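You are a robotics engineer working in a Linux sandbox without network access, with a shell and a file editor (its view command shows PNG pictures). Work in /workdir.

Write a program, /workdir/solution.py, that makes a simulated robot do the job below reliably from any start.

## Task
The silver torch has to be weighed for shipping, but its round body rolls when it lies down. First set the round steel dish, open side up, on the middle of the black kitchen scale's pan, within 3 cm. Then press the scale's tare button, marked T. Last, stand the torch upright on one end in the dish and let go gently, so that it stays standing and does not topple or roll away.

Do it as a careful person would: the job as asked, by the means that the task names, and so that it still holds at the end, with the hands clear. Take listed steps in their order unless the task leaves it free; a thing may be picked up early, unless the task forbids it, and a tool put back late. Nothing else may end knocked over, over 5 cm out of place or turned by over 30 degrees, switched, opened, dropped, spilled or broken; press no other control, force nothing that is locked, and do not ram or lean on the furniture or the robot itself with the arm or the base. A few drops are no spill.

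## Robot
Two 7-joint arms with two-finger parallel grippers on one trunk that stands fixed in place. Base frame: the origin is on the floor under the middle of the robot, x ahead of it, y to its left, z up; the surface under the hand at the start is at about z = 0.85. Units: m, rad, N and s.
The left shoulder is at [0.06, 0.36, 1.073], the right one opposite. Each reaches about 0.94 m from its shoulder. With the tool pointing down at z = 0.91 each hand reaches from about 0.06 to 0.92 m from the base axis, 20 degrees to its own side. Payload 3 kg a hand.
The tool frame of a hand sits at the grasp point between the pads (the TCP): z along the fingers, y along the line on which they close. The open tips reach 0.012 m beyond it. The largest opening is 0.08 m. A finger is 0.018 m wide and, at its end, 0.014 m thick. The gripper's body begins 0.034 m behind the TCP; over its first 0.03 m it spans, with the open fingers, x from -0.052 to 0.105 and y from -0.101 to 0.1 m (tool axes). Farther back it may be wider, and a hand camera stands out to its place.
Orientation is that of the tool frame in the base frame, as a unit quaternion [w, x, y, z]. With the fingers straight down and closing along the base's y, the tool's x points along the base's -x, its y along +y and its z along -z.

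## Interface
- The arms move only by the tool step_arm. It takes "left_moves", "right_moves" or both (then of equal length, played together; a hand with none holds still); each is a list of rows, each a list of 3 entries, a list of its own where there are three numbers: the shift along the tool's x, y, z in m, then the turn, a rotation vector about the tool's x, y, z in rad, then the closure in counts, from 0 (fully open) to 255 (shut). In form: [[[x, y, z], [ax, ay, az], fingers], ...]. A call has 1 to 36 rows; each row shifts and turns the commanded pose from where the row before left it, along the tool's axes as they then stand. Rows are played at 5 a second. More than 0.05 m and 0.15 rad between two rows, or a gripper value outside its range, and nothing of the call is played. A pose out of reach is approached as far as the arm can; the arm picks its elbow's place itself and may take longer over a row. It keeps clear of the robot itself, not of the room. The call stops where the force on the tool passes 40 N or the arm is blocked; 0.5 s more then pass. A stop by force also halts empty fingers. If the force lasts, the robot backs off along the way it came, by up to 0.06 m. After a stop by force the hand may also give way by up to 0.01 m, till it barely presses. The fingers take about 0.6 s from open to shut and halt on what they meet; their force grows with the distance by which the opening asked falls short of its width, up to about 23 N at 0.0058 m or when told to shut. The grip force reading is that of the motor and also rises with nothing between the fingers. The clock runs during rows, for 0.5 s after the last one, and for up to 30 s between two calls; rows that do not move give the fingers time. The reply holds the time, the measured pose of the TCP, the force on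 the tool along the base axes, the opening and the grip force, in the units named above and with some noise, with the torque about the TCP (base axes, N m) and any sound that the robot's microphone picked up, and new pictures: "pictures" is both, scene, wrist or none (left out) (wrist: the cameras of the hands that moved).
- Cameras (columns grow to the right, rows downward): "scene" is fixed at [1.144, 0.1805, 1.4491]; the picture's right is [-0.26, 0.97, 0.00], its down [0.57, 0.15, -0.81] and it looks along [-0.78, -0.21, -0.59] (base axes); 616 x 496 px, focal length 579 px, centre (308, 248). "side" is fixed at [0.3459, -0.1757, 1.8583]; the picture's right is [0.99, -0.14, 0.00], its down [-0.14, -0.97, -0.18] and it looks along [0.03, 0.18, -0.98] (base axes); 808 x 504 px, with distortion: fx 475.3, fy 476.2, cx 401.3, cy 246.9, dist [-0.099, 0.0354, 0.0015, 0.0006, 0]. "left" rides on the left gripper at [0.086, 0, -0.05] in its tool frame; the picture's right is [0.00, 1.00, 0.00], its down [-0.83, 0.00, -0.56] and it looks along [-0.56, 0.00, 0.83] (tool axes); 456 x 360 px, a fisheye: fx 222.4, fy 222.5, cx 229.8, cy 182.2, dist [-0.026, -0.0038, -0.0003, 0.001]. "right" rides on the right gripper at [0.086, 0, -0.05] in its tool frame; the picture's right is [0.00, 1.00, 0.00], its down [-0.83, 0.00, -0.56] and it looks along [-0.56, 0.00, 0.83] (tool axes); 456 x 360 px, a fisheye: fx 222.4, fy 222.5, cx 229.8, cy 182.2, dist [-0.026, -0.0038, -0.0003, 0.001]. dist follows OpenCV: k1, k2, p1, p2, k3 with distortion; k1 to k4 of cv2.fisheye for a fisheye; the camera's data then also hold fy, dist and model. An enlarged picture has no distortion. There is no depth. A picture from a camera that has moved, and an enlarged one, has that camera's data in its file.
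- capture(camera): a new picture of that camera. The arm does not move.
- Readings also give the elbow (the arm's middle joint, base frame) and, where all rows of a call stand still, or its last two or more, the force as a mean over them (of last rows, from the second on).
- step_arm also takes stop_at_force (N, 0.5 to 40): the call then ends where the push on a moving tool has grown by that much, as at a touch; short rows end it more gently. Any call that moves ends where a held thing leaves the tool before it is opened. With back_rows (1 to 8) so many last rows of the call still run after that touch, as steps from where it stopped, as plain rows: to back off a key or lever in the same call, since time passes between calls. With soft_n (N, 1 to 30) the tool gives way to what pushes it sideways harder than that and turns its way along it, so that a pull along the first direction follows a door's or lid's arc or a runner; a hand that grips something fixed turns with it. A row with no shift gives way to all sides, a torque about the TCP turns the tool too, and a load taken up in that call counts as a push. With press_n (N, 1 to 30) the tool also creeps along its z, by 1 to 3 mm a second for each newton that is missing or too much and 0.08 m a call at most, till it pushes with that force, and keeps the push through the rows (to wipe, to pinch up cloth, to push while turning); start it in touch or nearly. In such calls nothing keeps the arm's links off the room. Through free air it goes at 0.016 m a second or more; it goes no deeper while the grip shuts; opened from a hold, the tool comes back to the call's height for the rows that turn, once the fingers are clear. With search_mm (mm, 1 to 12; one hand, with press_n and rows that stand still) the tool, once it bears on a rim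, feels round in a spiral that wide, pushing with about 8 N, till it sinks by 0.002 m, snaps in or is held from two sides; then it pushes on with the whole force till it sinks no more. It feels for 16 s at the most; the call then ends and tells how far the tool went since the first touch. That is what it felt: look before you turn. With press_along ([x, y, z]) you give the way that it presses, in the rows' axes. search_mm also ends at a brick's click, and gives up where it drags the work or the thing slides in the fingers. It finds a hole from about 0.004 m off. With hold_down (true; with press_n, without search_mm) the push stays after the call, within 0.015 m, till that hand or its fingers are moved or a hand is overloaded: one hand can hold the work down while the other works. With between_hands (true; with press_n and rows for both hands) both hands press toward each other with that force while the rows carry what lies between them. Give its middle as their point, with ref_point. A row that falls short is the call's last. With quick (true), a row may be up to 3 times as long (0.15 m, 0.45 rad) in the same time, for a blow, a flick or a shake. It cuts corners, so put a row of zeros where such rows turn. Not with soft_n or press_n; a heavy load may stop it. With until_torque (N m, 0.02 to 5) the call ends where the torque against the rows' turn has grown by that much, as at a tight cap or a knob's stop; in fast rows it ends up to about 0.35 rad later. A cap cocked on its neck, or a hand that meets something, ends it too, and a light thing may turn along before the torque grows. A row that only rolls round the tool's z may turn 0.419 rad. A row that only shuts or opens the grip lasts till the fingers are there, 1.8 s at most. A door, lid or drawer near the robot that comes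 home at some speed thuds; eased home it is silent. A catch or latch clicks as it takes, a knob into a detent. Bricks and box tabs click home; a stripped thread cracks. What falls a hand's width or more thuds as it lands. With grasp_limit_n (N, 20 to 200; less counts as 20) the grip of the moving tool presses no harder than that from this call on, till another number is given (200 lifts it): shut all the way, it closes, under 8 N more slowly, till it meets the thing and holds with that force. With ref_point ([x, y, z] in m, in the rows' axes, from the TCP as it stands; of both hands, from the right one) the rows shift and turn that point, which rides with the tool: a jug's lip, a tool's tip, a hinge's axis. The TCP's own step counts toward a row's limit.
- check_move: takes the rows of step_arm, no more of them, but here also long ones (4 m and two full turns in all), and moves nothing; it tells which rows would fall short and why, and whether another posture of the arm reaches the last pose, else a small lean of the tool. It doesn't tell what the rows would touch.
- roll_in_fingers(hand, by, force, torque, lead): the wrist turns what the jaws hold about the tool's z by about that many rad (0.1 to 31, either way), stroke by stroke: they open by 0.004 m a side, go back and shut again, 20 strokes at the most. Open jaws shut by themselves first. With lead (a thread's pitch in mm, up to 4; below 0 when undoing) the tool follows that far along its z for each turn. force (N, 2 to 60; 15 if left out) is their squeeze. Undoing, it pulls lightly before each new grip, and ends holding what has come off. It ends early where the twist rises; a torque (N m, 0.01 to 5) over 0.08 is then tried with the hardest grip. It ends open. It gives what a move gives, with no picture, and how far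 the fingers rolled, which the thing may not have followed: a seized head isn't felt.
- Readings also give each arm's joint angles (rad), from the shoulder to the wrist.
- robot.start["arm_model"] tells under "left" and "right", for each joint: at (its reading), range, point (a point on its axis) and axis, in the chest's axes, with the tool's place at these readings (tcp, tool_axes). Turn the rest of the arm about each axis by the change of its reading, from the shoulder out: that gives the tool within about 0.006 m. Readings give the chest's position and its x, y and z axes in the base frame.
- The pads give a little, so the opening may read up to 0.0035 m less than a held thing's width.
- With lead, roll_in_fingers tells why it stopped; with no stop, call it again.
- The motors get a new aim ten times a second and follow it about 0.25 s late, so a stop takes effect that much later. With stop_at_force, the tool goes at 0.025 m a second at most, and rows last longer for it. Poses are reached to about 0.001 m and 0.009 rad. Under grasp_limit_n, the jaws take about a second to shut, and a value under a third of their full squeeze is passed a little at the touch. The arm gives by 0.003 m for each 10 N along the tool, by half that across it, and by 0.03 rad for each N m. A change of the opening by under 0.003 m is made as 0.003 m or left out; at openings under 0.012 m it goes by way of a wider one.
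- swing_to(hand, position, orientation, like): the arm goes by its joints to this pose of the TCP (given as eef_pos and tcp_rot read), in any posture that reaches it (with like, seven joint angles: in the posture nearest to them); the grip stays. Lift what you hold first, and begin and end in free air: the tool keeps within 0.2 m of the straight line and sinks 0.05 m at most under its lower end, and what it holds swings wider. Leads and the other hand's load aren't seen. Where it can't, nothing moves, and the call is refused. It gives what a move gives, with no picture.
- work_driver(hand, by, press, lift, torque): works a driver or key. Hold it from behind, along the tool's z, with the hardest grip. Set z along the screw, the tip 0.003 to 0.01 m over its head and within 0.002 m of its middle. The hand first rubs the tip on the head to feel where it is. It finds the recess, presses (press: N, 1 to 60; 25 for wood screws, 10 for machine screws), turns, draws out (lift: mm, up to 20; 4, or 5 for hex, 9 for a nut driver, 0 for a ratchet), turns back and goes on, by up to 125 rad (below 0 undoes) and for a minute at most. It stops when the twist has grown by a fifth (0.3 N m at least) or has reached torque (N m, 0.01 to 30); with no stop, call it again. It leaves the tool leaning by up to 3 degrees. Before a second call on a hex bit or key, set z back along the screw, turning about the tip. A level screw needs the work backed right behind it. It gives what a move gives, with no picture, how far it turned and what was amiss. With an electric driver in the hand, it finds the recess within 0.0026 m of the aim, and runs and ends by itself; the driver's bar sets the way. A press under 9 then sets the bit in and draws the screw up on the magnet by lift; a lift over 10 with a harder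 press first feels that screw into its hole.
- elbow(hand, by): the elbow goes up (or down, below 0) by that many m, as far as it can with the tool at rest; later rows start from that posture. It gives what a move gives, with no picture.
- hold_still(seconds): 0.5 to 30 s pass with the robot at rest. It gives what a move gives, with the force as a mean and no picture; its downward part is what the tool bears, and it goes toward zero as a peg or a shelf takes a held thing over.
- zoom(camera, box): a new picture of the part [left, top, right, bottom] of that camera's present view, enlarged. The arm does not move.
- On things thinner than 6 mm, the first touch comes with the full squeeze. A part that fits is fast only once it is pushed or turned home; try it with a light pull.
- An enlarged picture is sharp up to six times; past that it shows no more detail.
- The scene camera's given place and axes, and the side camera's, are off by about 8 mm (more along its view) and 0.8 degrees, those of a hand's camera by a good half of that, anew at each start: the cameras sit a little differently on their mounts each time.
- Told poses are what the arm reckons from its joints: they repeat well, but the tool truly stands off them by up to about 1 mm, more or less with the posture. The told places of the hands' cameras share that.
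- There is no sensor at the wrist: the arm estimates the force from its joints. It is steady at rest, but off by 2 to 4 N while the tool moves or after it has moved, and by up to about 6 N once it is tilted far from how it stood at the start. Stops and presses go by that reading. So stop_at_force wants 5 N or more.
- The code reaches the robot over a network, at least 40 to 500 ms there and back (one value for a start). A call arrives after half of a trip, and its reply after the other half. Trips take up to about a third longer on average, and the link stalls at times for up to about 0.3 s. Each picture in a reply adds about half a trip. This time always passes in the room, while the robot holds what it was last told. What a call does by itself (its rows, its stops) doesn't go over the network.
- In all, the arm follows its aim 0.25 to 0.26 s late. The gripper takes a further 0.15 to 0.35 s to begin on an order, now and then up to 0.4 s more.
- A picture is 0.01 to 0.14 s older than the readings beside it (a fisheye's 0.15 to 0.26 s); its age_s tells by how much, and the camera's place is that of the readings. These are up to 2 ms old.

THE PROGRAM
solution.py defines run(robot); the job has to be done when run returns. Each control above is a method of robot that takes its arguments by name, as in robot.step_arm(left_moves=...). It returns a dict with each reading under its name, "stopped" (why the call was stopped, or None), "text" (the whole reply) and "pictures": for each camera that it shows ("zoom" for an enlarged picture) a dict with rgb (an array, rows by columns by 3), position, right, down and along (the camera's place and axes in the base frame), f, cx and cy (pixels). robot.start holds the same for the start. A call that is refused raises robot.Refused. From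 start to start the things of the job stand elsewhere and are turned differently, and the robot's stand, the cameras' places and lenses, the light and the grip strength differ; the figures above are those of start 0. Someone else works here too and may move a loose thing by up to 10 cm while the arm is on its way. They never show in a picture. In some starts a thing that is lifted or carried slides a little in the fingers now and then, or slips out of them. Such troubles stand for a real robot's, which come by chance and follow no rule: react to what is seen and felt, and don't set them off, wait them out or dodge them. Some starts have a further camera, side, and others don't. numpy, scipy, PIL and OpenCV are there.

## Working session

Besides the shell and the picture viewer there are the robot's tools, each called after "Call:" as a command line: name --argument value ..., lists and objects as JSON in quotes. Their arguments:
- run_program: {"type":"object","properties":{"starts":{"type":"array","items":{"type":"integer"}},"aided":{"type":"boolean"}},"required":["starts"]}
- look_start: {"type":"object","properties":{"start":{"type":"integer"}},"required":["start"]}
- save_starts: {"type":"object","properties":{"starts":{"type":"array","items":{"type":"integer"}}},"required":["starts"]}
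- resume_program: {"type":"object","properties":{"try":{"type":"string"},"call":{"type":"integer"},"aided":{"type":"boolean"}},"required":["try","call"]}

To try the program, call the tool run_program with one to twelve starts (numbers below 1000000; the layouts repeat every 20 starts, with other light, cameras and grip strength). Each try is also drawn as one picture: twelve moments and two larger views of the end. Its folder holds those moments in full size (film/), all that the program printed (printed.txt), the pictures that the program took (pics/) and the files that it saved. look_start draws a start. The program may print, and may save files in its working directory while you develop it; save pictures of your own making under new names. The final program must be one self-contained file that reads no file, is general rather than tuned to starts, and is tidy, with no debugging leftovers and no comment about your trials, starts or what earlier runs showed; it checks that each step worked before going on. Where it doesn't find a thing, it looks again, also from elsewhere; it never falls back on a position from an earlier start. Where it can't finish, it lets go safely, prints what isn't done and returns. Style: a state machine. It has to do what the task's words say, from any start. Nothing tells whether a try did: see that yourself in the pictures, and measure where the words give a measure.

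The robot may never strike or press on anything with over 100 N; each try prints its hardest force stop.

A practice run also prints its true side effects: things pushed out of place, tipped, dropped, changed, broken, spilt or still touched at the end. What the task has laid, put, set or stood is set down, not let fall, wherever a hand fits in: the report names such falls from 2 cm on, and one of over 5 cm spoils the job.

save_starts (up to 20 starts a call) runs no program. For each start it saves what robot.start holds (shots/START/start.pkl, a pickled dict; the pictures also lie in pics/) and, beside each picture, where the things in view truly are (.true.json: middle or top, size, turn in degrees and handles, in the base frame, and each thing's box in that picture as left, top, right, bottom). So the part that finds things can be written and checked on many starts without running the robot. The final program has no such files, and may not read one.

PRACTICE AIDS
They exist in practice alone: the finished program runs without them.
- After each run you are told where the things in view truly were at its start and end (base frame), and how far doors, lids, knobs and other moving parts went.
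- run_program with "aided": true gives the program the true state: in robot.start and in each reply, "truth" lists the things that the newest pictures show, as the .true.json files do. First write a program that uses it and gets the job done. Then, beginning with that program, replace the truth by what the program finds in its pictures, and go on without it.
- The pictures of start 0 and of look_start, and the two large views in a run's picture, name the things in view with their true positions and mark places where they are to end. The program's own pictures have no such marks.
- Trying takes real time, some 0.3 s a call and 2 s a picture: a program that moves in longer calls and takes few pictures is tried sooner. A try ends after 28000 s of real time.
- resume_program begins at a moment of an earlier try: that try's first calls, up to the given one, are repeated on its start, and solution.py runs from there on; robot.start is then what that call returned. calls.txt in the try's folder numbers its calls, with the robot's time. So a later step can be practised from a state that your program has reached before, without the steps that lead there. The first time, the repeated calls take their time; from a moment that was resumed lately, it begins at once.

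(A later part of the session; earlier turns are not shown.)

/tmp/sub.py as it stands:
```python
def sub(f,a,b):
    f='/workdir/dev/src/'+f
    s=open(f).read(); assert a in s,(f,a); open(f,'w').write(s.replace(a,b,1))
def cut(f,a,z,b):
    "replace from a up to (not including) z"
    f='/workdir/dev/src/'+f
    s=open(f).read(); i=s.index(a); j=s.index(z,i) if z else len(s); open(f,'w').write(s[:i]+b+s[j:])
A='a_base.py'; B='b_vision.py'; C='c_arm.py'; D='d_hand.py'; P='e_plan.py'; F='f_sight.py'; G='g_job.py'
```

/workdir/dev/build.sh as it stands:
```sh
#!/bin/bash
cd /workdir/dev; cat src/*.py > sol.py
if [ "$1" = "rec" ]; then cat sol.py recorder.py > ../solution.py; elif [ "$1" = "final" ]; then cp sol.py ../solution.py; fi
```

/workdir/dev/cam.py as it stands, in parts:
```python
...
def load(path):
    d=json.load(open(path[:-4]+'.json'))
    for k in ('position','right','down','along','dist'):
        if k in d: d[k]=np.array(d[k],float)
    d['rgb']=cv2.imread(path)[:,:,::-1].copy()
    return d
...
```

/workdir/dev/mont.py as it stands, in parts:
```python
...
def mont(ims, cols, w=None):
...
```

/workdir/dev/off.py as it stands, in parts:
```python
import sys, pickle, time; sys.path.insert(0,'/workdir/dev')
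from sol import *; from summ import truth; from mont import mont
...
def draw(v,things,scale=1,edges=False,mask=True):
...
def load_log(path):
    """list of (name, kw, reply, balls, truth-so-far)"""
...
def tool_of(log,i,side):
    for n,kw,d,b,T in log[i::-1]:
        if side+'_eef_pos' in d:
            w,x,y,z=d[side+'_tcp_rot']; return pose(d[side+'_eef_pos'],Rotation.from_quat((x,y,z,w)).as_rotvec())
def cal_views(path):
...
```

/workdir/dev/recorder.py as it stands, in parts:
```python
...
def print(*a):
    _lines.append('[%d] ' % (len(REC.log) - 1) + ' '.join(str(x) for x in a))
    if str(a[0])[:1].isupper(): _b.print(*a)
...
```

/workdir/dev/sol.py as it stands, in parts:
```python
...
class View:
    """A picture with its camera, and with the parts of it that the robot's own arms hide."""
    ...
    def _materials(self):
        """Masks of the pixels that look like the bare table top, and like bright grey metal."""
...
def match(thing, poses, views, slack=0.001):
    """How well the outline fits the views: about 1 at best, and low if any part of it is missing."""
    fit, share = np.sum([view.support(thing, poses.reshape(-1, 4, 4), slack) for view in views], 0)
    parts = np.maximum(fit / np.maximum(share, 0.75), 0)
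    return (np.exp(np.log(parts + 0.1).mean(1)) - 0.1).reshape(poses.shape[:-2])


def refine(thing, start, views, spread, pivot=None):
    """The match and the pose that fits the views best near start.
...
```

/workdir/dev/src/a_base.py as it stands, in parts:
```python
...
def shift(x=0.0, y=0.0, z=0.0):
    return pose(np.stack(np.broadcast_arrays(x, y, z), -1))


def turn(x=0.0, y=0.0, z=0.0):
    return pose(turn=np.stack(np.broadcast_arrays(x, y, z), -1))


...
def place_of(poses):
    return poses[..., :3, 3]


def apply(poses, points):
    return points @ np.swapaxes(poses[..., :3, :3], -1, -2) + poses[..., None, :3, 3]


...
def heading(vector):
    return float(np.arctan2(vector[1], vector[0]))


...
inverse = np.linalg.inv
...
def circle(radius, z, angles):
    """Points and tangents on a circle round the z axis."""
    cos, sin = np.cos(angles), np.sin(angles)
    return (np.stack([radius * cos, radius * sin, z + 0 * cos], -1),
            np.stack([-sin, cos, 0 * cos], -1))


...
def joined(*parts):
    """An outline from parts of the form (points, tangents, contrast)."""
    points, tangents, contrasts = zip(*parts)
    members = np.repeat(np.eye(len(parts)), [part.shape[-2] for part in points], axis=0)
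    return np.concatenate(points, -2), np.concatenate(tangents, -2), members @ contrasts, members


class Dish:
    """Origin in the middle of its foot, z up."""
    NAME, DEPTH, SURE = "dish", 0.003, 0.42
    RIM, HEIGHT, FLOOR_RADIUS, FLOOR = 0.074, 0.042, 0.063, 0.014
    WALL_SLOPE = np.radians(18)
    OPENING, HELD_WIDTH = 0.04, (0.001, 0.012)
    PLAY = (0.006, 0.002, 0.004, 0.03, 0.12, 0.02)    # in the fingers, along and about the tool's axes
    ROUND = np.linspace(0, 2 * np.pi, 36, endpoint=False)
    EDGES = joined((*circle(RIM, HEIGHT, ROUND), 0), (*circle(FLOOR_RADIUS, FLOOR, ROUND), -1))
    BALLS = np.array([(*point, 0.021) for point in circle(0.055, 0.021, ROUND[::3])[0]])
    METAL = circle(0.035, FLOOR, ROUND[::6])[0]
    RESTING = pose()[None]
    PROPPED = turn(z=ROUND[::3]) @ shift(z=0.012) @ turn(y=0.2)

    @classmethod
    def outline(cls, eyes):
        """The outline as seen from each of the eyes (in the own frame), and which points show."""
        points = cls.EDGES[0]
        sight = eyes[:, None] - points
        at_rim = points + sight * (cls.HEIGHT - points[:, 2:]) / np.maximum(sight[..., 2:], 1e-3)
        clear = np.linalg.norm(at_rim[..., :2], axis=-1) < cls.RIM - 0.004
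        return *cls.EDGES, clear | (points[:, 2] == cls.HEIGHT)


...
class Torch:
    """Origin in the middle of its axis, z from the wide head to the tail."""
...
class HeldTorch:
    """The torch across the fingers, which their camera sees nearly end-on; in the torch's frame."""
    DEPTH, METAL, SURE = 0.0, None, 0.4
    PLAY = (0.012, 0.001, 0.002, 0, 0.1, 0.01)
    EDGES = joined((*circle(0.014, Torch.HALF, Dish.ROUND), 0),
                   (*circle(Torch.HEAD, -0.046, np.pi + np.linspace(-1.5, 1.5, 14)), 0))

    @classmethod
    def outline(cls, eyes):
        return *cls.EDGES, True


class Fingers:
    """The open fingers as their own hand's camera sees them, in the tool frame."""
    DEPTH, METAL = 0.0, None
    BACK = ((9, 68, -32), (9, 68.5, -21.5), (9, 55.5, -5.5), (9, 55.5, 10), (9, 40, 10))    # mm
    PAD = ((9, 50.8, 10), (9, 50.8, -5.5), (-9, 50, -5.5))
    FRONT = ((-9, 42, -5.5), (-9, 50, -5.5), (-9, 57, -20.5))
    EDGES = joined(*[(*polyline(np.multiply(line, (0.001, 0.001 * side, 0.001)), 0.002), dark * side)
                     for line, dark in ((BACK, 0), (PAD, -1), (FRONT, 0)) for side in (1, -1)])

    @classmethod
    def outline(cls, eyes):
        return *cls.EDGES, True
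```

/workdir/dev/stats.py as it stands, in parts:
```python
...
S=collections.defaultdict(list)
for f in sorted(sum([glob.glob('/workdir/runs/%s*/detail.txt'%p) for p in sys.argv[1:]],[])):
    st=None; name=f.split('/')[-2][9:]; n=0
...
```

```bash
cd /workdir/dev; cat > /tmp/p.py <<'EOF'
import sys; sys.path.insert(0,'/workdir/dev')
from off import *
r=glob=None
import glob
r=glob.glob('/workdir/runs/'+sys.argv[1])[0]; want=[int(x) for x in sys.argv[2].split(',')]
log=load_log(r); ims=[]
for i,k,v,T in cal_views(r):
    if i in want:
        side=log[i][1].get('camera',k); H=tool_of(log,i,side)
        t=T.get('torch'); 
        if t: print(i,k,side,'torch',np.round(t['centre'],3),t['yaw'],t['tilt'],'in hand',apply(inverse(H),np.array([t['centre']]))[0], 'tool',place_of(H), 'zaxis',H[:3,2])
        im=cv2.resize(v.rgb[:,:,::-1],(456,360) if k!='zoom' else (360,360)).copy(); 
        if k=='zoom': im=np.pad(im,((0,0),(48,48),(0,0)))
        cv2.putText(im,str(i),(2,14),0,0.5,(0,255,255)); ims.append(im)
cv2.imwrite('/tmp/x.png',mont(ims,int(sys.argv[3]) if len(sys.argv)>3 else 3))
EOF
python /tmp/p.py '011_start53' 64,69,71,73,76,78; sed -n 66,82p ../runs/011_start53/calls.txt | cut -c1-200
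```

```text
64 right right torch [ 0.469 -0.224  0.872] -71.0 0 in hand [-0.03   0.002  0.047] tool [ 0.455 -0.189  0.913] zaxis [ 0.056 -0.173 -0.983]
69 right right torch [ 0.437 -0.013  1.068] 8.0 125 in hand [-0.024 -0.     0.02 ] tool [ 0.42  -0.016  1.095] zaxis [ 0.978  0.155 -0.139]
71 right right torch [0.699 0.081 1.016] 8.0 125 in hand [-0.024 -0.     0.021] tool [0.682 0.078 1.043] zaxis [ 0.978  0.154 -0.141]
73 right right torch [0.697 0.082 0.975] 8.0 125 in hand [-0.024 -0.001  0.021] tool [0.68  0.079 1.002] zaxis [ 0.978  0.154 -0.14 ]
76 right right torch [0.698 0.083 1.016] 8.0 125 in hand [-0.024 -0.     0.02 ] tool [0.681 0.08  1.043] zaxis [ 0.978  0.153 -0.141]
78 right right torch [0.697 0.084 0.963] 8.0 125 in hand [-0.024 -0.001  0.021] tool [0.68 0.08 0.99] zaxis [ 0.978  0.153 -0.14 ]
66 121.5 s step_arm
67 129.5 s step_arm
68 132.9 s step_arm
69 133.3 s capture
70 137.4 s step_arm
71 137.7 s capture
72 144.8 s step_arm
73 145.1 s capture
74 146.8 s step_arm
75 147.8 s step_arm
76 148.1 s capture
77 156.8 s step_arm
78 157.1 s capture
79 159.1 s step_arm
80 160.7 s step_arm
81 162.8 s step_arm
82 166.6 s swing_to
```

View /tmp/x.png

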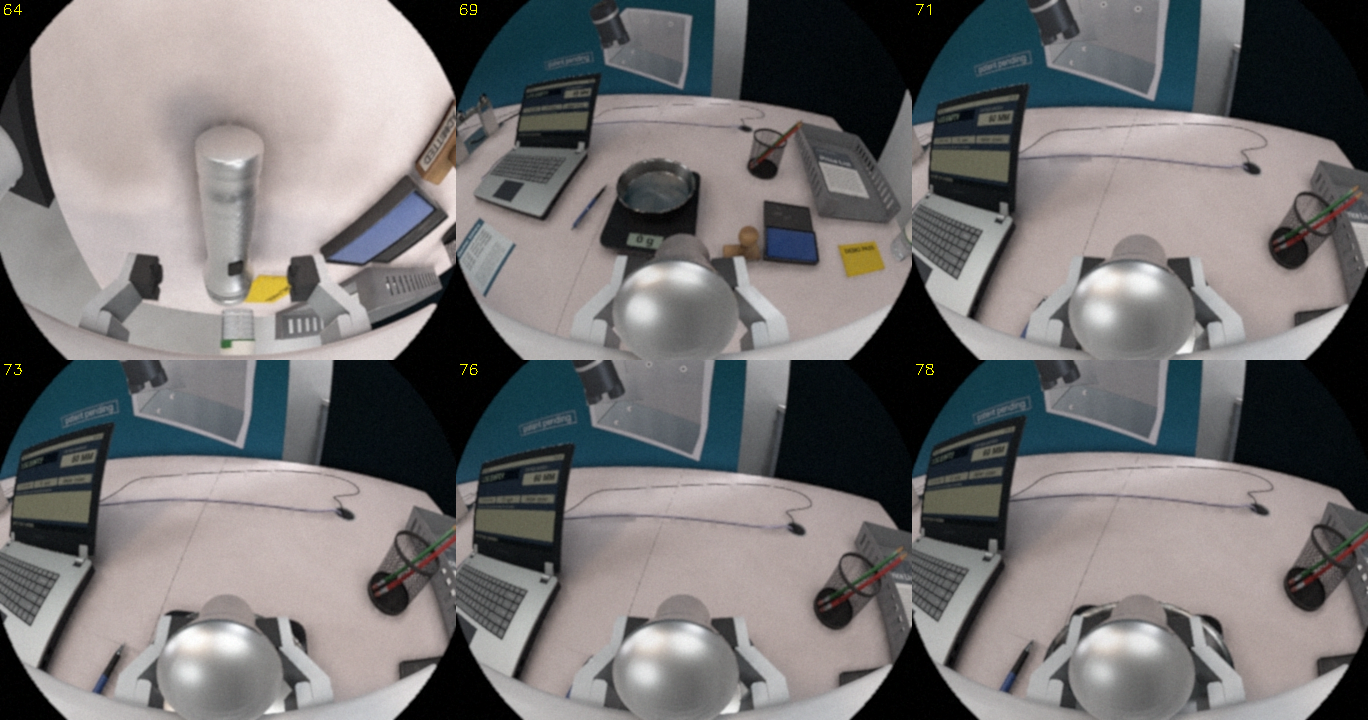

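```bash
cd /workdir/dev; cat > /tmp/h.py <<'EOF'
import sys; sys.path.insert(0,'/workdir/dev')
from off import *
import glob,re,os
out=[]
for r in sorted(glob.glob('/workdir/runs/0*')):
    if not os.path.exists(r+'/detail.txt') or 'held' not in open(r+'/detail.txt').read(): continue
    L=open(r+'/detail.txt').read().split('\n')
    idx=[int(l.split()[0][1:-1]) for l in L if ' held ' in l and 'Setback' not in l]
    log=load_log(r); V={i:(v,T) for i,k,v,T in cal_views(r) if i in idx}
    for i in idx:
        v,T=V[i]; side=log[i][1]['camera']; H=tool_of(log,i,side)
        w=[d[side+'_width'] for n,kw,d,b,_ in log[:i+1] if side+'_width' in d][-1]
        pl=[l for l in L if ' plan ' in l and int(l.split()[0][1:-1])<i][-1]
        g=re.findall(r'\[([^\[\]]*)\]',pl)[3].split()
        cam=dict(v.camera); cam['png']=cv2.imencode('.png',cam.pop('rgb'))[1]
        name='torch' if w>0.02 else 'steel parts dish'
        out.append((os.path.basename(r),i,name,cam,v.eye,v.axes,v.free_range.astype(np.float16),H,T[name],[float(x) for x in g]))
pickle.dump(out,open('/tmp/H.pkl','wb'))
last=None
for n,i,name,cam,eye,axes,free,H,t,g in out:
    if name=='torch' and (n,g)!=last:
        print(n,i,g,'tilt',t['tilt'],'in hand',apply(inverse(H),np.array([t['centre']]))[0]); last=(n,g)
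EOF
python /tmp/h.py
```

```text
009_start40 127 [-0.001, 0.0, 0.024] tilt 93 in hand [-0.023 -0.     0.   ]
009_start42 105 [-0.001, 0.0, 0.015] tilt 93 in hand [-0.018  0.001 -0.   ]
009_start43 91 [-0.001, 0.0, 0.015] tilt 92 in hand [-0.019  0.001  0.   ]
009_start46 65 [-0.001, 0.0, 0.015] tilt 94 in hand [-0.016  0.     0.001]
010_start44 82 [-0.001, 0.0, 0.024] tilt 92 in hand [-0.027  0.001  0.002]
010_start47 167 [-0.001, 0.0, 0.015] tilt 94 in hand [-0.019  0.001  0.004]
010_start48 89 [-0.001, 0.0, 0.015] tilt 93 in hand [-0.018 -0.001  0.006]
010_start49 67 [-0.001, 0.0, 0.015] tilt 97 in hand [-0.016  0.001  0.002]
010_start50 68 [-0.001, 0.0, 0.015] tilt 91 in hand [-0.017  0.001  0.005]
010_start51 88 [-0.001, 0.0, 0.015] tilt 95 in hand [-0.018  0.001  0.001]
011_start52 69 [-0.001, 0.0, 0.015] tilt 92 in hand [-0.019  0.001  0.002]
011_start53 69 [-0.001, 0.0, 0.029] tilt 125 in hand [-0.024 -0.     0.02 ]
011_start53 183 [-0.001, 0.0, 0.025] tilt 94 in hand [-0.027  0.     0.011]
011_start54 87 [-0.001, 0.0, 0.015] tilt 91 in hand [-0.019  0.     0.002]
011_start55 122 [-0.001, 0.0, 0.015] tilt 96 in hand [-0.016  0.    -0.002]
011_start56 67 [-0.001, 0.0, 0.015] tilt 94 in hand [-0.019  0.     0.002]
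011_start57 105 [-0.001, 0.0, 0.026] tilt 92 in hand [-0.029  0.     0.001]
011_start58 67 [-0.001, 0.0, 0.019] tilt 93 in hand [-0.02   0.001  0.001]
011_start59 66 [-0.001, 0.0, 0.015] tilt 92 in hand [-0.016 -0.     0.002]
011_start61 68 [-0.001, 0.0, 0.015] tilt 93 in hand [-0.018 -0.     0.   ]
011_start65 67 [-0.001, 0.0, 0.022] tilt 92 in hand [-0.028  0.     0.002]
```

```bash
cd /workdir/dev; cat >> off.py <<'EOF'
def held_views(kind):
    for n,i,name,cam,eye,axes,free,H,t,g in pickle.load(open('/tmp/H.pkl','rb')):
        if (name=='torch')!=(kind=='torch'): continue
        cam=dict(cam); cam['rgb']=cv2.imdecode(cam.pop('png'),1)
        v=View(cam,np.zeros((0,4))); v.eye,v.axes,v.free_range=eye,axes,free.astype(np.float32); v.bare,v.metal=v._materials()[:2]
        yield '%s:%d'%(n[9:],i),v,H,t,g
def held_truth(H,t):
    "torch pose: axis in the plane across the closing line, leaning as told"
    a=np.radians(t['tilt']-90); fwd=H[:3,2]*[1,1,0]; 
    return shift(*t['centre'])@turn(z=heading(fwd))@turn(y=-a)
EOF
cat > /tmp/h2.py <<'EOF'
import sys; sys.path.insert(0,'/workdir/dev')
from off import *
ims=[]
for n,v,H,t,g in held_views('torch'):
    if n in('53:69','53:78','49:67','52:69','53:183','55:122'):
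        p=held_truth(H,t); print(n,apply(inverse(p),v.eye[None]),match(HeldTorch,p,[v]))
        ims.append(draw(v,[(HeldTorch,p)],2,mask=False)[380:,230:690])
cv2.imwrite('/tmp/x.png',mont(ims,3))
EOF
python /tmp/h2.py
```

```text
49:67 [[-0.025  0.002  0.115]] 0.4351599459768224
52:69 [[-0.037 -0.001  0.107]] 0.531331106618118
53:69 [[ 0.026 -0.003  0.132]] 0.42304662435128204
53:78 [[ 0.026 -0.004  0.132]] 0.29267547491617596
53:183 [[-0.034 -0.003  0.127]] 0.21592911177008714
55:122 [[-0.03   0.004  0.119]] 0.5185403954033293
```

View /tmp/x.png

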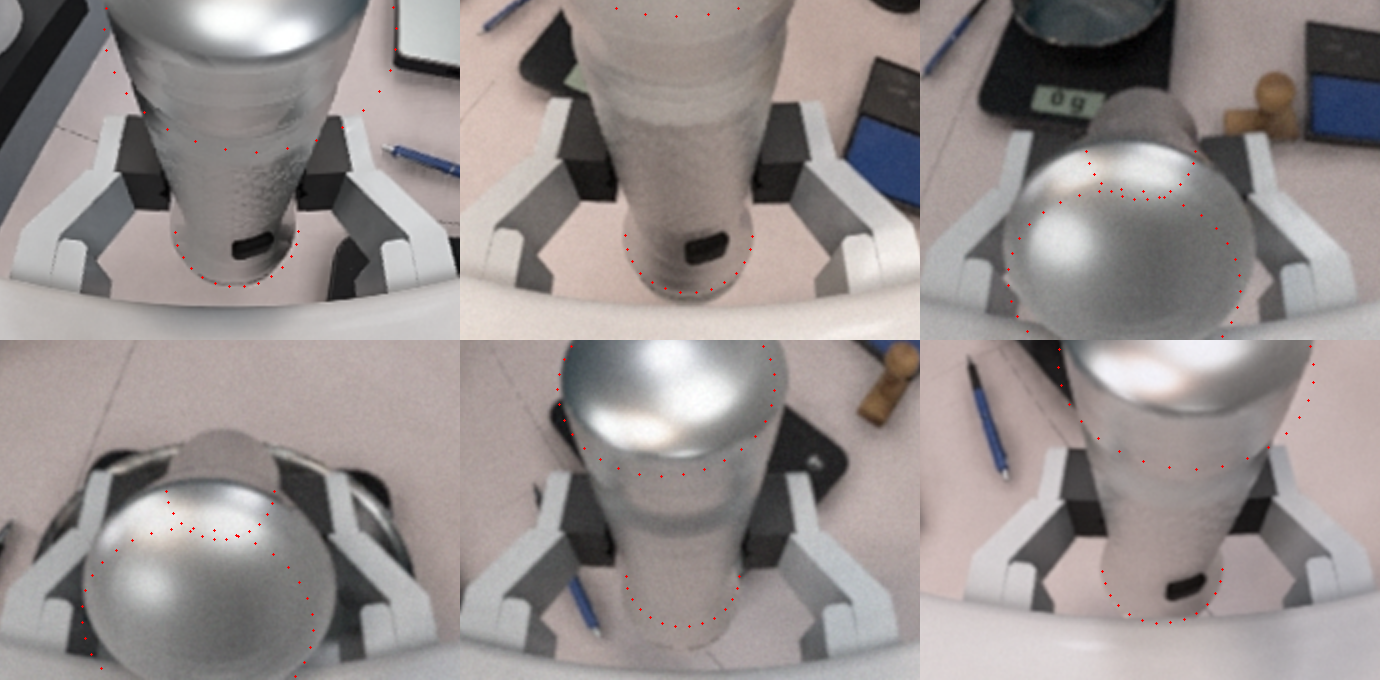

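```bash
cd /workdir/dev; cat > /tmp/e1.py <<'EOF'
from sub import *
sub(A,'''class Dish:
''','''def sight_radius(points, eyes, z):
    """How far from the z axis the lines from points to eyes pass the height z."""
    sight = eyes[:, None] - points
    passing = points + sight * (z - points[..., 2:]) / np.maximum(sight[..., 2:], 1e-3)
    return np.linalg.norm(passing[..., :2], axis=-1)


class Dish:
''')
cut(A,'''        sight = eyes[:, None] - points
        at_rim''','''        return *cls.EDGES, clear''','''        clear = sight_radius(points, eyes, cls.HEIGHT) < cls.RIM - 0.004
''')
cut(A,'''    EDGES = joined((*circle(0.014, Torch.HALF''','''class Fingers''','''    CAP = 0.014
    ARC = np.linspace(-1.5, 1.5, 24)

    @classmethod
    def outline(cls, eyes):
        """The cap on the tail, and as much of the head as shows beside it."""
        angles = np.arctan2(eyes[:, 1:2], eyes[:, :1]) + np.r_[Dish.ROUND, cls.ARC]
        on_cap = np.arange(angles.shape[1]) < len(Dish.ROUND)
        points, tangents = circle(np.where(on_cap, cls.CAP, Torch.HEAD),
                                  np.where(on_cap, Torch.HALF, -0.046), angles)
        shown = on_cap | (sight_radius(points, eyes, Torch.HALF) > Torch.BARREL)
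        return *joined((points, tangents, 0)), shown


''')
EOF
PYTHONPATH=/tmp python /tmp/e1.py; ./build.sh
cat > /tmp/h3.py <<'EOF'
import sys; sys.path.insert(0,'/workdir/dev')
from off import *
ims=[]
for n,v,H,t,g in held_views('torch'):
    a=np.radians(t['tilt']-92.3); fwd=H[:3,2]*[1,1,0]; 
    grip=shift(*g)@turn(y=-np.pi/2)@turn(x=np.pi)@turn(y=-0.14)
    exp=H@inverse(grip); s=''
    for sw in (0,0.25,0.5,-0.25):
        st=H@turn(y=sw)@inverse(grip)
        sc,p=refine(HeldTorch,st,[v],HeldTorch.PLAY,H)
        tilt=-np.degrees(np.arcsin(p[:3,2]@fwd/np.linalg.norm(fwd)))
        s+=' | %.2f dt %5.1f d %4.1f'%(sc,tilt-np.degrees(a),1000*np.linalg.norm(place_of(p)-t['centre']))
    print('%-8s %3d'%(n,t['tilt']),s)
EOF
python /tmp/h3.py
```

```text
40:127    93  | 0.95 dt  -0.4 d  2.5 | 0.96 dt  -0.6 d  2.3 | 0.42 dt   2.4 d 72.9 | 0.96 dt  -0.8 d  2.3
40:129    92  | 0.93 dt   1.7 d  4.7 | 0.94 dt   1.1 d  3.5 | 0.95 dt   0.8 d  2.8 | 0.94 dt   1.1 d  3.5
40:132    92  | 0.91 dt  -0.1 d  1.7 | 0.91 dt  -0.0 d  2.0 | 0.91 dt  -0.2 d  1.9 | 0.80 dt -21.0 d 26.7
42:105    93  | 0.90 dt  -0.1 d  3.8 | 0.90 dt   0.1 d  3.7 | 0.91 dt  -0.2 d  4.1 | 0.90 dt  -0.3 d  3.7
42:107    92  | 0.95 dt   0.9 d  5.0 | 0.94 dt   1.5 d  5.3 | 0.95 dt   0.6 d  4.6 | 0.95 dt   0.4 d  4.4
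42:109    92  | 0.95 dt  -0.0 d  3.4 | 0.95 dt   0.0 d  3.5 | 0.95 dt  -0.6 d  3.4 | 0.95 dt  -0.1 d  3.7
43:91     92  | 0.88 dt  -0.3 d  3.8 | 0.88 dt  -0.5 d  3.8 | 0.89 dt  -0.8 d  3.3 | 0.89 dt  -0.3 d  3.7
43:93     93  | 0.90 dt   1.1 d  5.6 | 0.90 dt   1.2 d  5.7 | 0.90 dt   1.6 d  6.2 | 0.90 dt   1.0 d  5.2
43:95     93  | 0.92 dt   0.4 d  4.3 | 0.93 dt   0.2 d  4.1 | 0.92 dt  -0.2 d  3.6 | 0.92 dt  -0.3 d  3.5
46:65     94  | 0.91 dt  -0.3 d  3.3 | 0.92 dt  -0.7 d  2.5 | 0.92 dt  -0.8 d  2.5 | 0.89 dt -20.4 d 15.5
46:67     92  | 0.90 dt   1.0 d  5.0 | 0.90 dt   1.0 d  4.9 | 0.90 dt   0.9 d  4.7 | 0.88 dt   0.9 d  5.5
46:69     92  | 0.89 dt  -0.5 d  2.7 | 0.88 dt  -0.6 d  2.8 | 0.89 dt  -0.9 d  2.4 | 0.86 dt -17.4 d 13.2
44:82     92  | 0.90 dt  -0.6 d  2.1 | 0.91 dt  -0.8 d  2.1 | 0.91 dt  -0.6 d  1.8 | 0.72 dt -21.6 d  9.3
44:84     93  | 0.93 dt   0.1 d  2.0 | 0.93 dt   0.0 d  1.8 | 0.93 dt   0.1 d  1.9 | 0.93 dt  -0.1 d  1.8
44:86     93  | 0.91 dt  -0.2 d  2.3 | 0.91 dt  -0.3 d  2.3 | 0.91 dt  -0.3 d  2.3 | 0.10 dt -11.8 d  9.7
47:167    94  | 0.97 dt  -0.3 d  1.1 | 0.97 dt  -0.2 d  1.1 | 0.30 dt   7.2 d 86.1 | 0.96 dt  -0.2 d  1.2
47:169    93  | 0.89 dt   0.7 d  2.0 | 0.89 dt   0.3 d  1.6 | 0.89 dt   0.1 d  1.1 | 0.80 dt -23.9 d 24.3
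47:171    93  | 0.95 dt  -0.1 d  1.5 | 0.94 dt   0.2 d  2.2 | 0.96 dt  -0.2 d  1.5 | 0.78 dt -20.6 d 15.0
48:89     93  | 0.91 dt  -1.6 d  4.2 | 0.92 dt  -1.5 d  4.4 | 0.92 dt  -1.4 d  4.2 | 0.60 dt -22.0 d 21.7
48:91     94  | 0.83 dt  -0.9 d  4.2 | 0.83 dt  -0.7 d  4.2 | 0.76 dt   1.6 d  5.3 | 0.80 dt -27.0 d 26.8
48:93     93  | 0.83 dt   0.8 d  4.6 | 0.83 dt   0.8 d  4.5 | 0.83 dt   0.9 d  4.9 | 0.80 dt -22.3 d 28.3
49:67     97  | 0.88 dt   0.0 d  4.3 | 0.88 dt   0.5 d  4.7 | 0.90 dt  -0.7 d  2.9 | 0.90 dt  -0.4 d  3.3
49:69     93  | 0.88 dt   0.9 d  5.0 | 0.88 dt   0.7 d  5.1 | 0.87 dt   0.5 d  4.5 | 0.88 dt   0.4 d  4.5
49:71     93  | 0.92 dt   0.1 d  4.0 | 0.93 dt   0.1 d  3.8 | 0.92 dt   0.6 d  4.4 | 0.92 dt  -0.4 d  2.8
50:68     91  | 0.93 dt  -0.5 d  1.6 | 0.94 dt  -0.6 d  1.5 | 0.94 dt  -0.4 d  1.6 | 0.57 dt -15.1 d  4.0
50:70     93  | 0.86 dt   0.4 d  4.1 | 0.85 dt  -0.0 d  2.6 | 0.86 dt  -0.2 d  2.2 | 0.80 dt -21.3 d  7.9
50:72     93  | 0.87 dt  -0.2 d  2.0 | 0.87 dt  -0.2 d  2.0 | 0.79 dt -21.1 d 16.2 | 0.78 dt -20.4 d 17.8
51:88     95  | 0.89 dt  -0.0 d  1.6 | 0.90 dt   0.1 d  1.6 | 0.90 dt  -0.2 d  1.2 | 0.90 dt  -0.2 d  1.0
51:90     93  | 0.88 dt  -0.0 d  2.6 | 0.88 dt   0.1 d  2.8 | 0.88 dt  -0.4 d  1.9 | 0.88 dt  -0.4 d  1.9
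51:92     93  | 0.96 dt  -0.8 d  1.8 | 0.96 dt  -0.9 d  1.9 | 0.96 dt  -0.6 d  2.2 | 0.96 dt  -1.0 d  1.8
52:69     92  | 0.69 dt -17.4 d 10.8 | 0.89 dt   0.1 d  1.6 | 0.30 dt   6.5 d 78.5 | 0.89 dt -16.7 d 10.9
52:71     93  | 0.93 dt   0.0 d  2.7 | 0.93 dt   0.3 d  2.3 | 0.93 dt   0.2 d  1.7 | 0.92 dt -21.7 d 15.4
52:73     93  | 0.88 dt  -0.4 d  1.5 | 0.88 dt  -0.3 d  1.4 | 0.88 dt  -0.6 d  1.3 | 0.77 dt -16.5 d 11.9
53:69    125  | 0.83 dt -52.4 d 30.1 | 0.88 dt  -9.0 d 10.7 | 0.89 dt  -7.6 d  8.9 | 0.81 dt -53.3 d 27.2
53:71    125  | 0.75 dt -57.1 d 24.9 | 0.92 dt  -9.4 d 11.5 | 0.92 dt  -7.8 d  9.4 | 0.79 dt -59.5 d 38.2
53:73    125  | 0.78 dt -55.9 d 31.7 | 0.89 dt -10.0 d 11.8 | 0.88 dt  -7.4 d  8.3 | 0.70 dt -55.3 d 29.3
53:76    125  | 0.52 dt -57.6 d 30.1 | 0.92 dt  -9.7 d 11.4 | 0.92 dt  -7.5 d  8.2 | 0.73 dt -59.2 d 36.2
53:78    125  | 0.21 dt -42.4 d 26.7 | 0.96 dt -12.4 d 15.2 | 0.96 dt  -9.2 d 11.0 | 0.82 dt -55.2 d 27.8
53:183    94  | 0.75 dt  -1.9 d  5.9 | 0.77 dt  -2.4 d  6.9 | 0.77 dt  -1.9 d  6.1 | 0.77 dt  -2.2 d  6.5
53:185    94  | 0.77 dt  -2.7 d  4.5 | 0.83 dt  -1.1 d  5.4 | 0.42 dt   0.9 d 35.4 | 0.83 dt  -1.1 d  5.4
53:187    93  | 0.95 dt  -0.8 d  6.4 | 0.95 dt  -0.9 d  6.7 | 0.95 dt  -0.8 d  6.5 | 0.95 dt  -1.2 d  7.1
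54:87     91  | 0.93 dt  -0.4 d  1.6 | 0.92 dt   0.1 d  1.1 | 0.93 dt  -0.4 d  1.5 | 0.83 dt -19.2 d 12.4
54:89     91  | 0.85 dt   0.9 d  3.0 | 0.86 dt   0.7 d  2.8 | 0.85 dt   0.5 d  2.8 | 0.64 dt -21.2 d 13.4
54:91     91  | 0.87 dt  -0.7 d  2.4 | 0.91 dt  -0.4 d  1.5 | 0.92 dt  -0.3 d  1.9 | 0.90 dt  -0.1 d  1.7
55:122    96  | 0.80 dt   0.5 d  4.4 | 0.80 dt   1.1 d  3.7 | 0.82 dt   0.5 d  2.5 | 0.68 dt -33.7 d  6.8
55:124    92  | 0.88 dt   0.5 d  3.0 | 0.88 dt   0.7 d  3.3 | 0.80 dt  21.9 d 30.2 | 0.69 dt -38.5 d 10.9
55:126    92  | 0.86 dt   0.5 d  2.6 | 0.84 dt   0.6 d  3.2 | 0.86 dt   0.0 d  2.2 | 0.27 dt -61.7 d 72.3
56:67     94  | 0.92 dt  -4.0 d  4.6 | 0.91 dt  -3.2 d  4.2 | 0.90 dt  -1.5 d  4.3 | 0.62 dt -10.2 d 15.3
56:69     93  | 0.92 dt   0.8 d  6.5 | 0.91 dt   1.3 d  7.2 | 0.93 dt  -0.1 d  5.3 | 0.80 dt -27.3 d 20.9
56:71     93  | 0.94 dt  -0.3 d  4.3 | 0.94 dt  -0.2 d  4.5 | 0.94 dt  -0.8 d  4.1 | 0.26 dt -14.5 d 12.5
57:105    92  | 0.94 dt   0.9 d  4.1 | 0.91 dt   0.9 d  4.6 | 0.95 dt   0.1 d  3.6 | 0.17 dt  -9.8 d  3.9
57:107    92  | 0.91 dt   1.5 d  5.1 | 0.96 dt   1.7 d  4.7 | 0.96 dt   1.4 d  4.8 | 0.28 dt -19.0 d  7.5
57:109    92  | 0.91 dt   0.1 d  3.3 | 0.91 dt   0.2 d  3.5 | 0.70 dt  20.8 d 29.4 | 0.19 dt -11.3 d  7.2
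58:67     93  | 0.93 dt  -0.2 d  3.7 | 0.95 dt   0.0 d  3.1 | 0.95 dt   0.1 d  2.8 | 0.71 dt -14.0 d 12.5
58:69     92  | 0.93 dt   1.6 d  4.2 | 0.92 dt   2.0 d  4.9 | 0.92 dt   1.5 d  3.5 | 0.60 dt -23.3 d 14.0
58:71     93  | 0.87 dt  -0.1 d  3.4 | 0.89 dt  -0.2 d  2.9 | 0.89 dt  -0.3 d  2.9 | 0.80 dt -21.8 d 19.5
59:66     92  | 0.95 dt  -0.1 d  2.2 | 0.95 dt   0.2 d  2.0 | 0.95 dt   0.1 d  2.3 | 0.75 dt -17.2 d 12.4
59:68     93  | 0.92 dt  -0.1 d  2.8 | 0.92 dt  -0.0 d  2.9 | 0.92 dt  -0.4 d  2.6 | 0.80 dt -26.9 d 19.0
59:97     92  | 0.85 dt  -0.0 d  5.9 | 0.86 dt  -0.1 d  4.5 | 0.77 dt  11.3 d 25.2 | 0.86 dt  -0.3 d  3.8
59:99     93  | 0.80 dt   0.1 d  3.4 | 0.81 dt   0.4 d  3.7 | 0.58 dt   8.3 d 73.5 | 0.61 dt  -3.0 d 25.5
59:101    93  | 0.86 dt   0.2 d  2.7 | 0.86 dt   0.1 d  2.5 | 0.62 dt  13.0 d 67.2 | 0.62 dt -11.6 d 19.8
61:68     93  | 0.89 dt   1.3 d  4.0 | 0.86 dt   1.7 d  4.6 | 0.90 dt   0.7 d  3.2 | 0.88 dt   1.4 d  3.9
61:70     92  | 0.89 dt   1.3 d  4.3 | 0.91 dt   1.4 d  3.9 | 0.91 dt   1.0 d  3.3 | 0.91 dt   0.7 d  3.0
61:72     92  | 0.83 dt   1.4 d  4.7 | 0.85 dt   0.9 d  4.0 | 0.87 dt   0.4 d  3.0 | 0.87 dt   0.4 d  3.3
65:67     92  | 0.89 dt   0.1 d  3.1 | 0.89 dt  -0.1 d  3.0 | 0.89 dt   0.0 d  3.1 | 0.64 dt -17.8 d 14.0
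65:69     93  | 0.91 dt   0.6 d  4.0 | 0.94 dt   0.8 d  3.8 | 0.94 dt  -0.1 d  3.7 | 0.49 dt -21.9 d 19.2
65:71     92  | 0.89 dt   0.2 d  3.8 | 0.89 dt   0.0 d  3.6 | 0.86 dt  -0.2 d  3.4 | 0.73 dt   0.6 d  5.7
```

```bash
cd /workdir/dev; cat > /tmp/h3.py <<'EOF'
import sys; sys.path.insert(0,'/workdir/dev')
from off import *
R=[]
for n,v,H,t,g in held_views('torch'):
    a=np.radians(t['tilt']-92.3); fwd=H[:3,2]*[1,1,0]; 
    grip=shift(*g)@turn(y=-np.pi/2)@turn(x=np.pi)@turn(y=-0.14)
    s=''; row=[]
    G=np.concatenate(turn(y=np.arange(-0.3,0.8,0.025))[:,None]@shift(x=np.arange(-0.03,0.02,0.002)))
    P=H@G@inverse(grip); sc=match(HeldTorch,P,[v],0.001); b=sc.argmax()
    fits=[(sc[b],P[b])]
    for play in ((0.003,0.001,0,0,0.03,0.01),(0.003,0.001,0.0005,0,0.03,0.01),(0.003,0.001,0.001,0,0.03,0.01)):
        fits.append(refine(HeldTorch,P[b],[v],play,H@G[b]))
    for sc,p in fits:
        tilt=-np.degrees(np.arcsin(p[:3,2]@fwd/np.linalg.norm(fwd)))
        row.append((sc,tilt-np.degrees(a),1000*np.linalg.norm(place_of(p)-t['centre'])))
        s+=' | %.2f dt %5.1f d %4.1f'%row[-1]
    R.append(row)
    if n.startswith('53') or max(abs(r[1]) for r in row)>4: print('%-8s %3d'%(n,t['tilt']),s)
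R=np.array(R); print(R[:,:,0].min(0),np.sqrt((R[:,:,1]**2).mean(0)),np.abs(R[:,:,1]).max(0),R[:,:,2].mean(0))
EOF
python /tmp/h3.py
```

```text
53:69    125  | 0.62 dt  -1.2 d  2.8 | 0.63 dt  -2.6 d  2.5 | 0.85 dt  -8.1 d  9.5 | 0.78 dt  -6.1 d  6.4
53:71    125  | 0.66 dt  -1.3 d  3.4 | 0.67 dt  -2.7 d  4.3 | 0.89 dt  -6.3 d  6.9 | 0.92 dt  -6.8 d  7.8
53:73    125  | 0.60 dt  -1.2 d  3.2 | 0.60 dt  -2.8 d  3.9 | 0.80 dt  -6.1 d  6.2 | 0.88 dt  -7.2 d  8.3
53:76    125  | 0.69 dt  -1.3 d  2.6 | 0.70 dt  -2.3 d  3.5 | 0.88 dt  -6.5 d  6.4 | 0.92 dt  -7.4 d  8.3
53:78    125  | 0.64 dt  -5.5 d  8.5 | 0.70 dt  -3.9 d 15.1 | 0.88 dt  -6.1 d  6.2 | 0.95 dt  -6.9 d  7.8
53:183    94  | 0.63 dt  -1.9 d  6.8 | 0.75 dt  -1.0 d  6.6 | 0.72 dt  -1.1 d  4.8 | 0.77 dt  -1.9 d  6.1
53:185    94  | 0.68 dt  -3.2 d  7.2 | 0.81 dt  -1.1 d  6.4 | 0.83 dt  -1.2 d  5.3 | 0.80 dt  -1.2 d  4.4
53:187    93  | 0.79 dt  -2.1 d  6.4 | 0.92 dt  -0.2 d  5.5 | 0.94 dt  -0.5 d  5.9 | 0.95 dt  -0.8 d  6.6
[0.603 0.596 0.723 0.738] [1.461 1.451 2.066 2.109] [5.509 3.899 8.128 7.374] [3.359 3.952 3.835 3.985]
```

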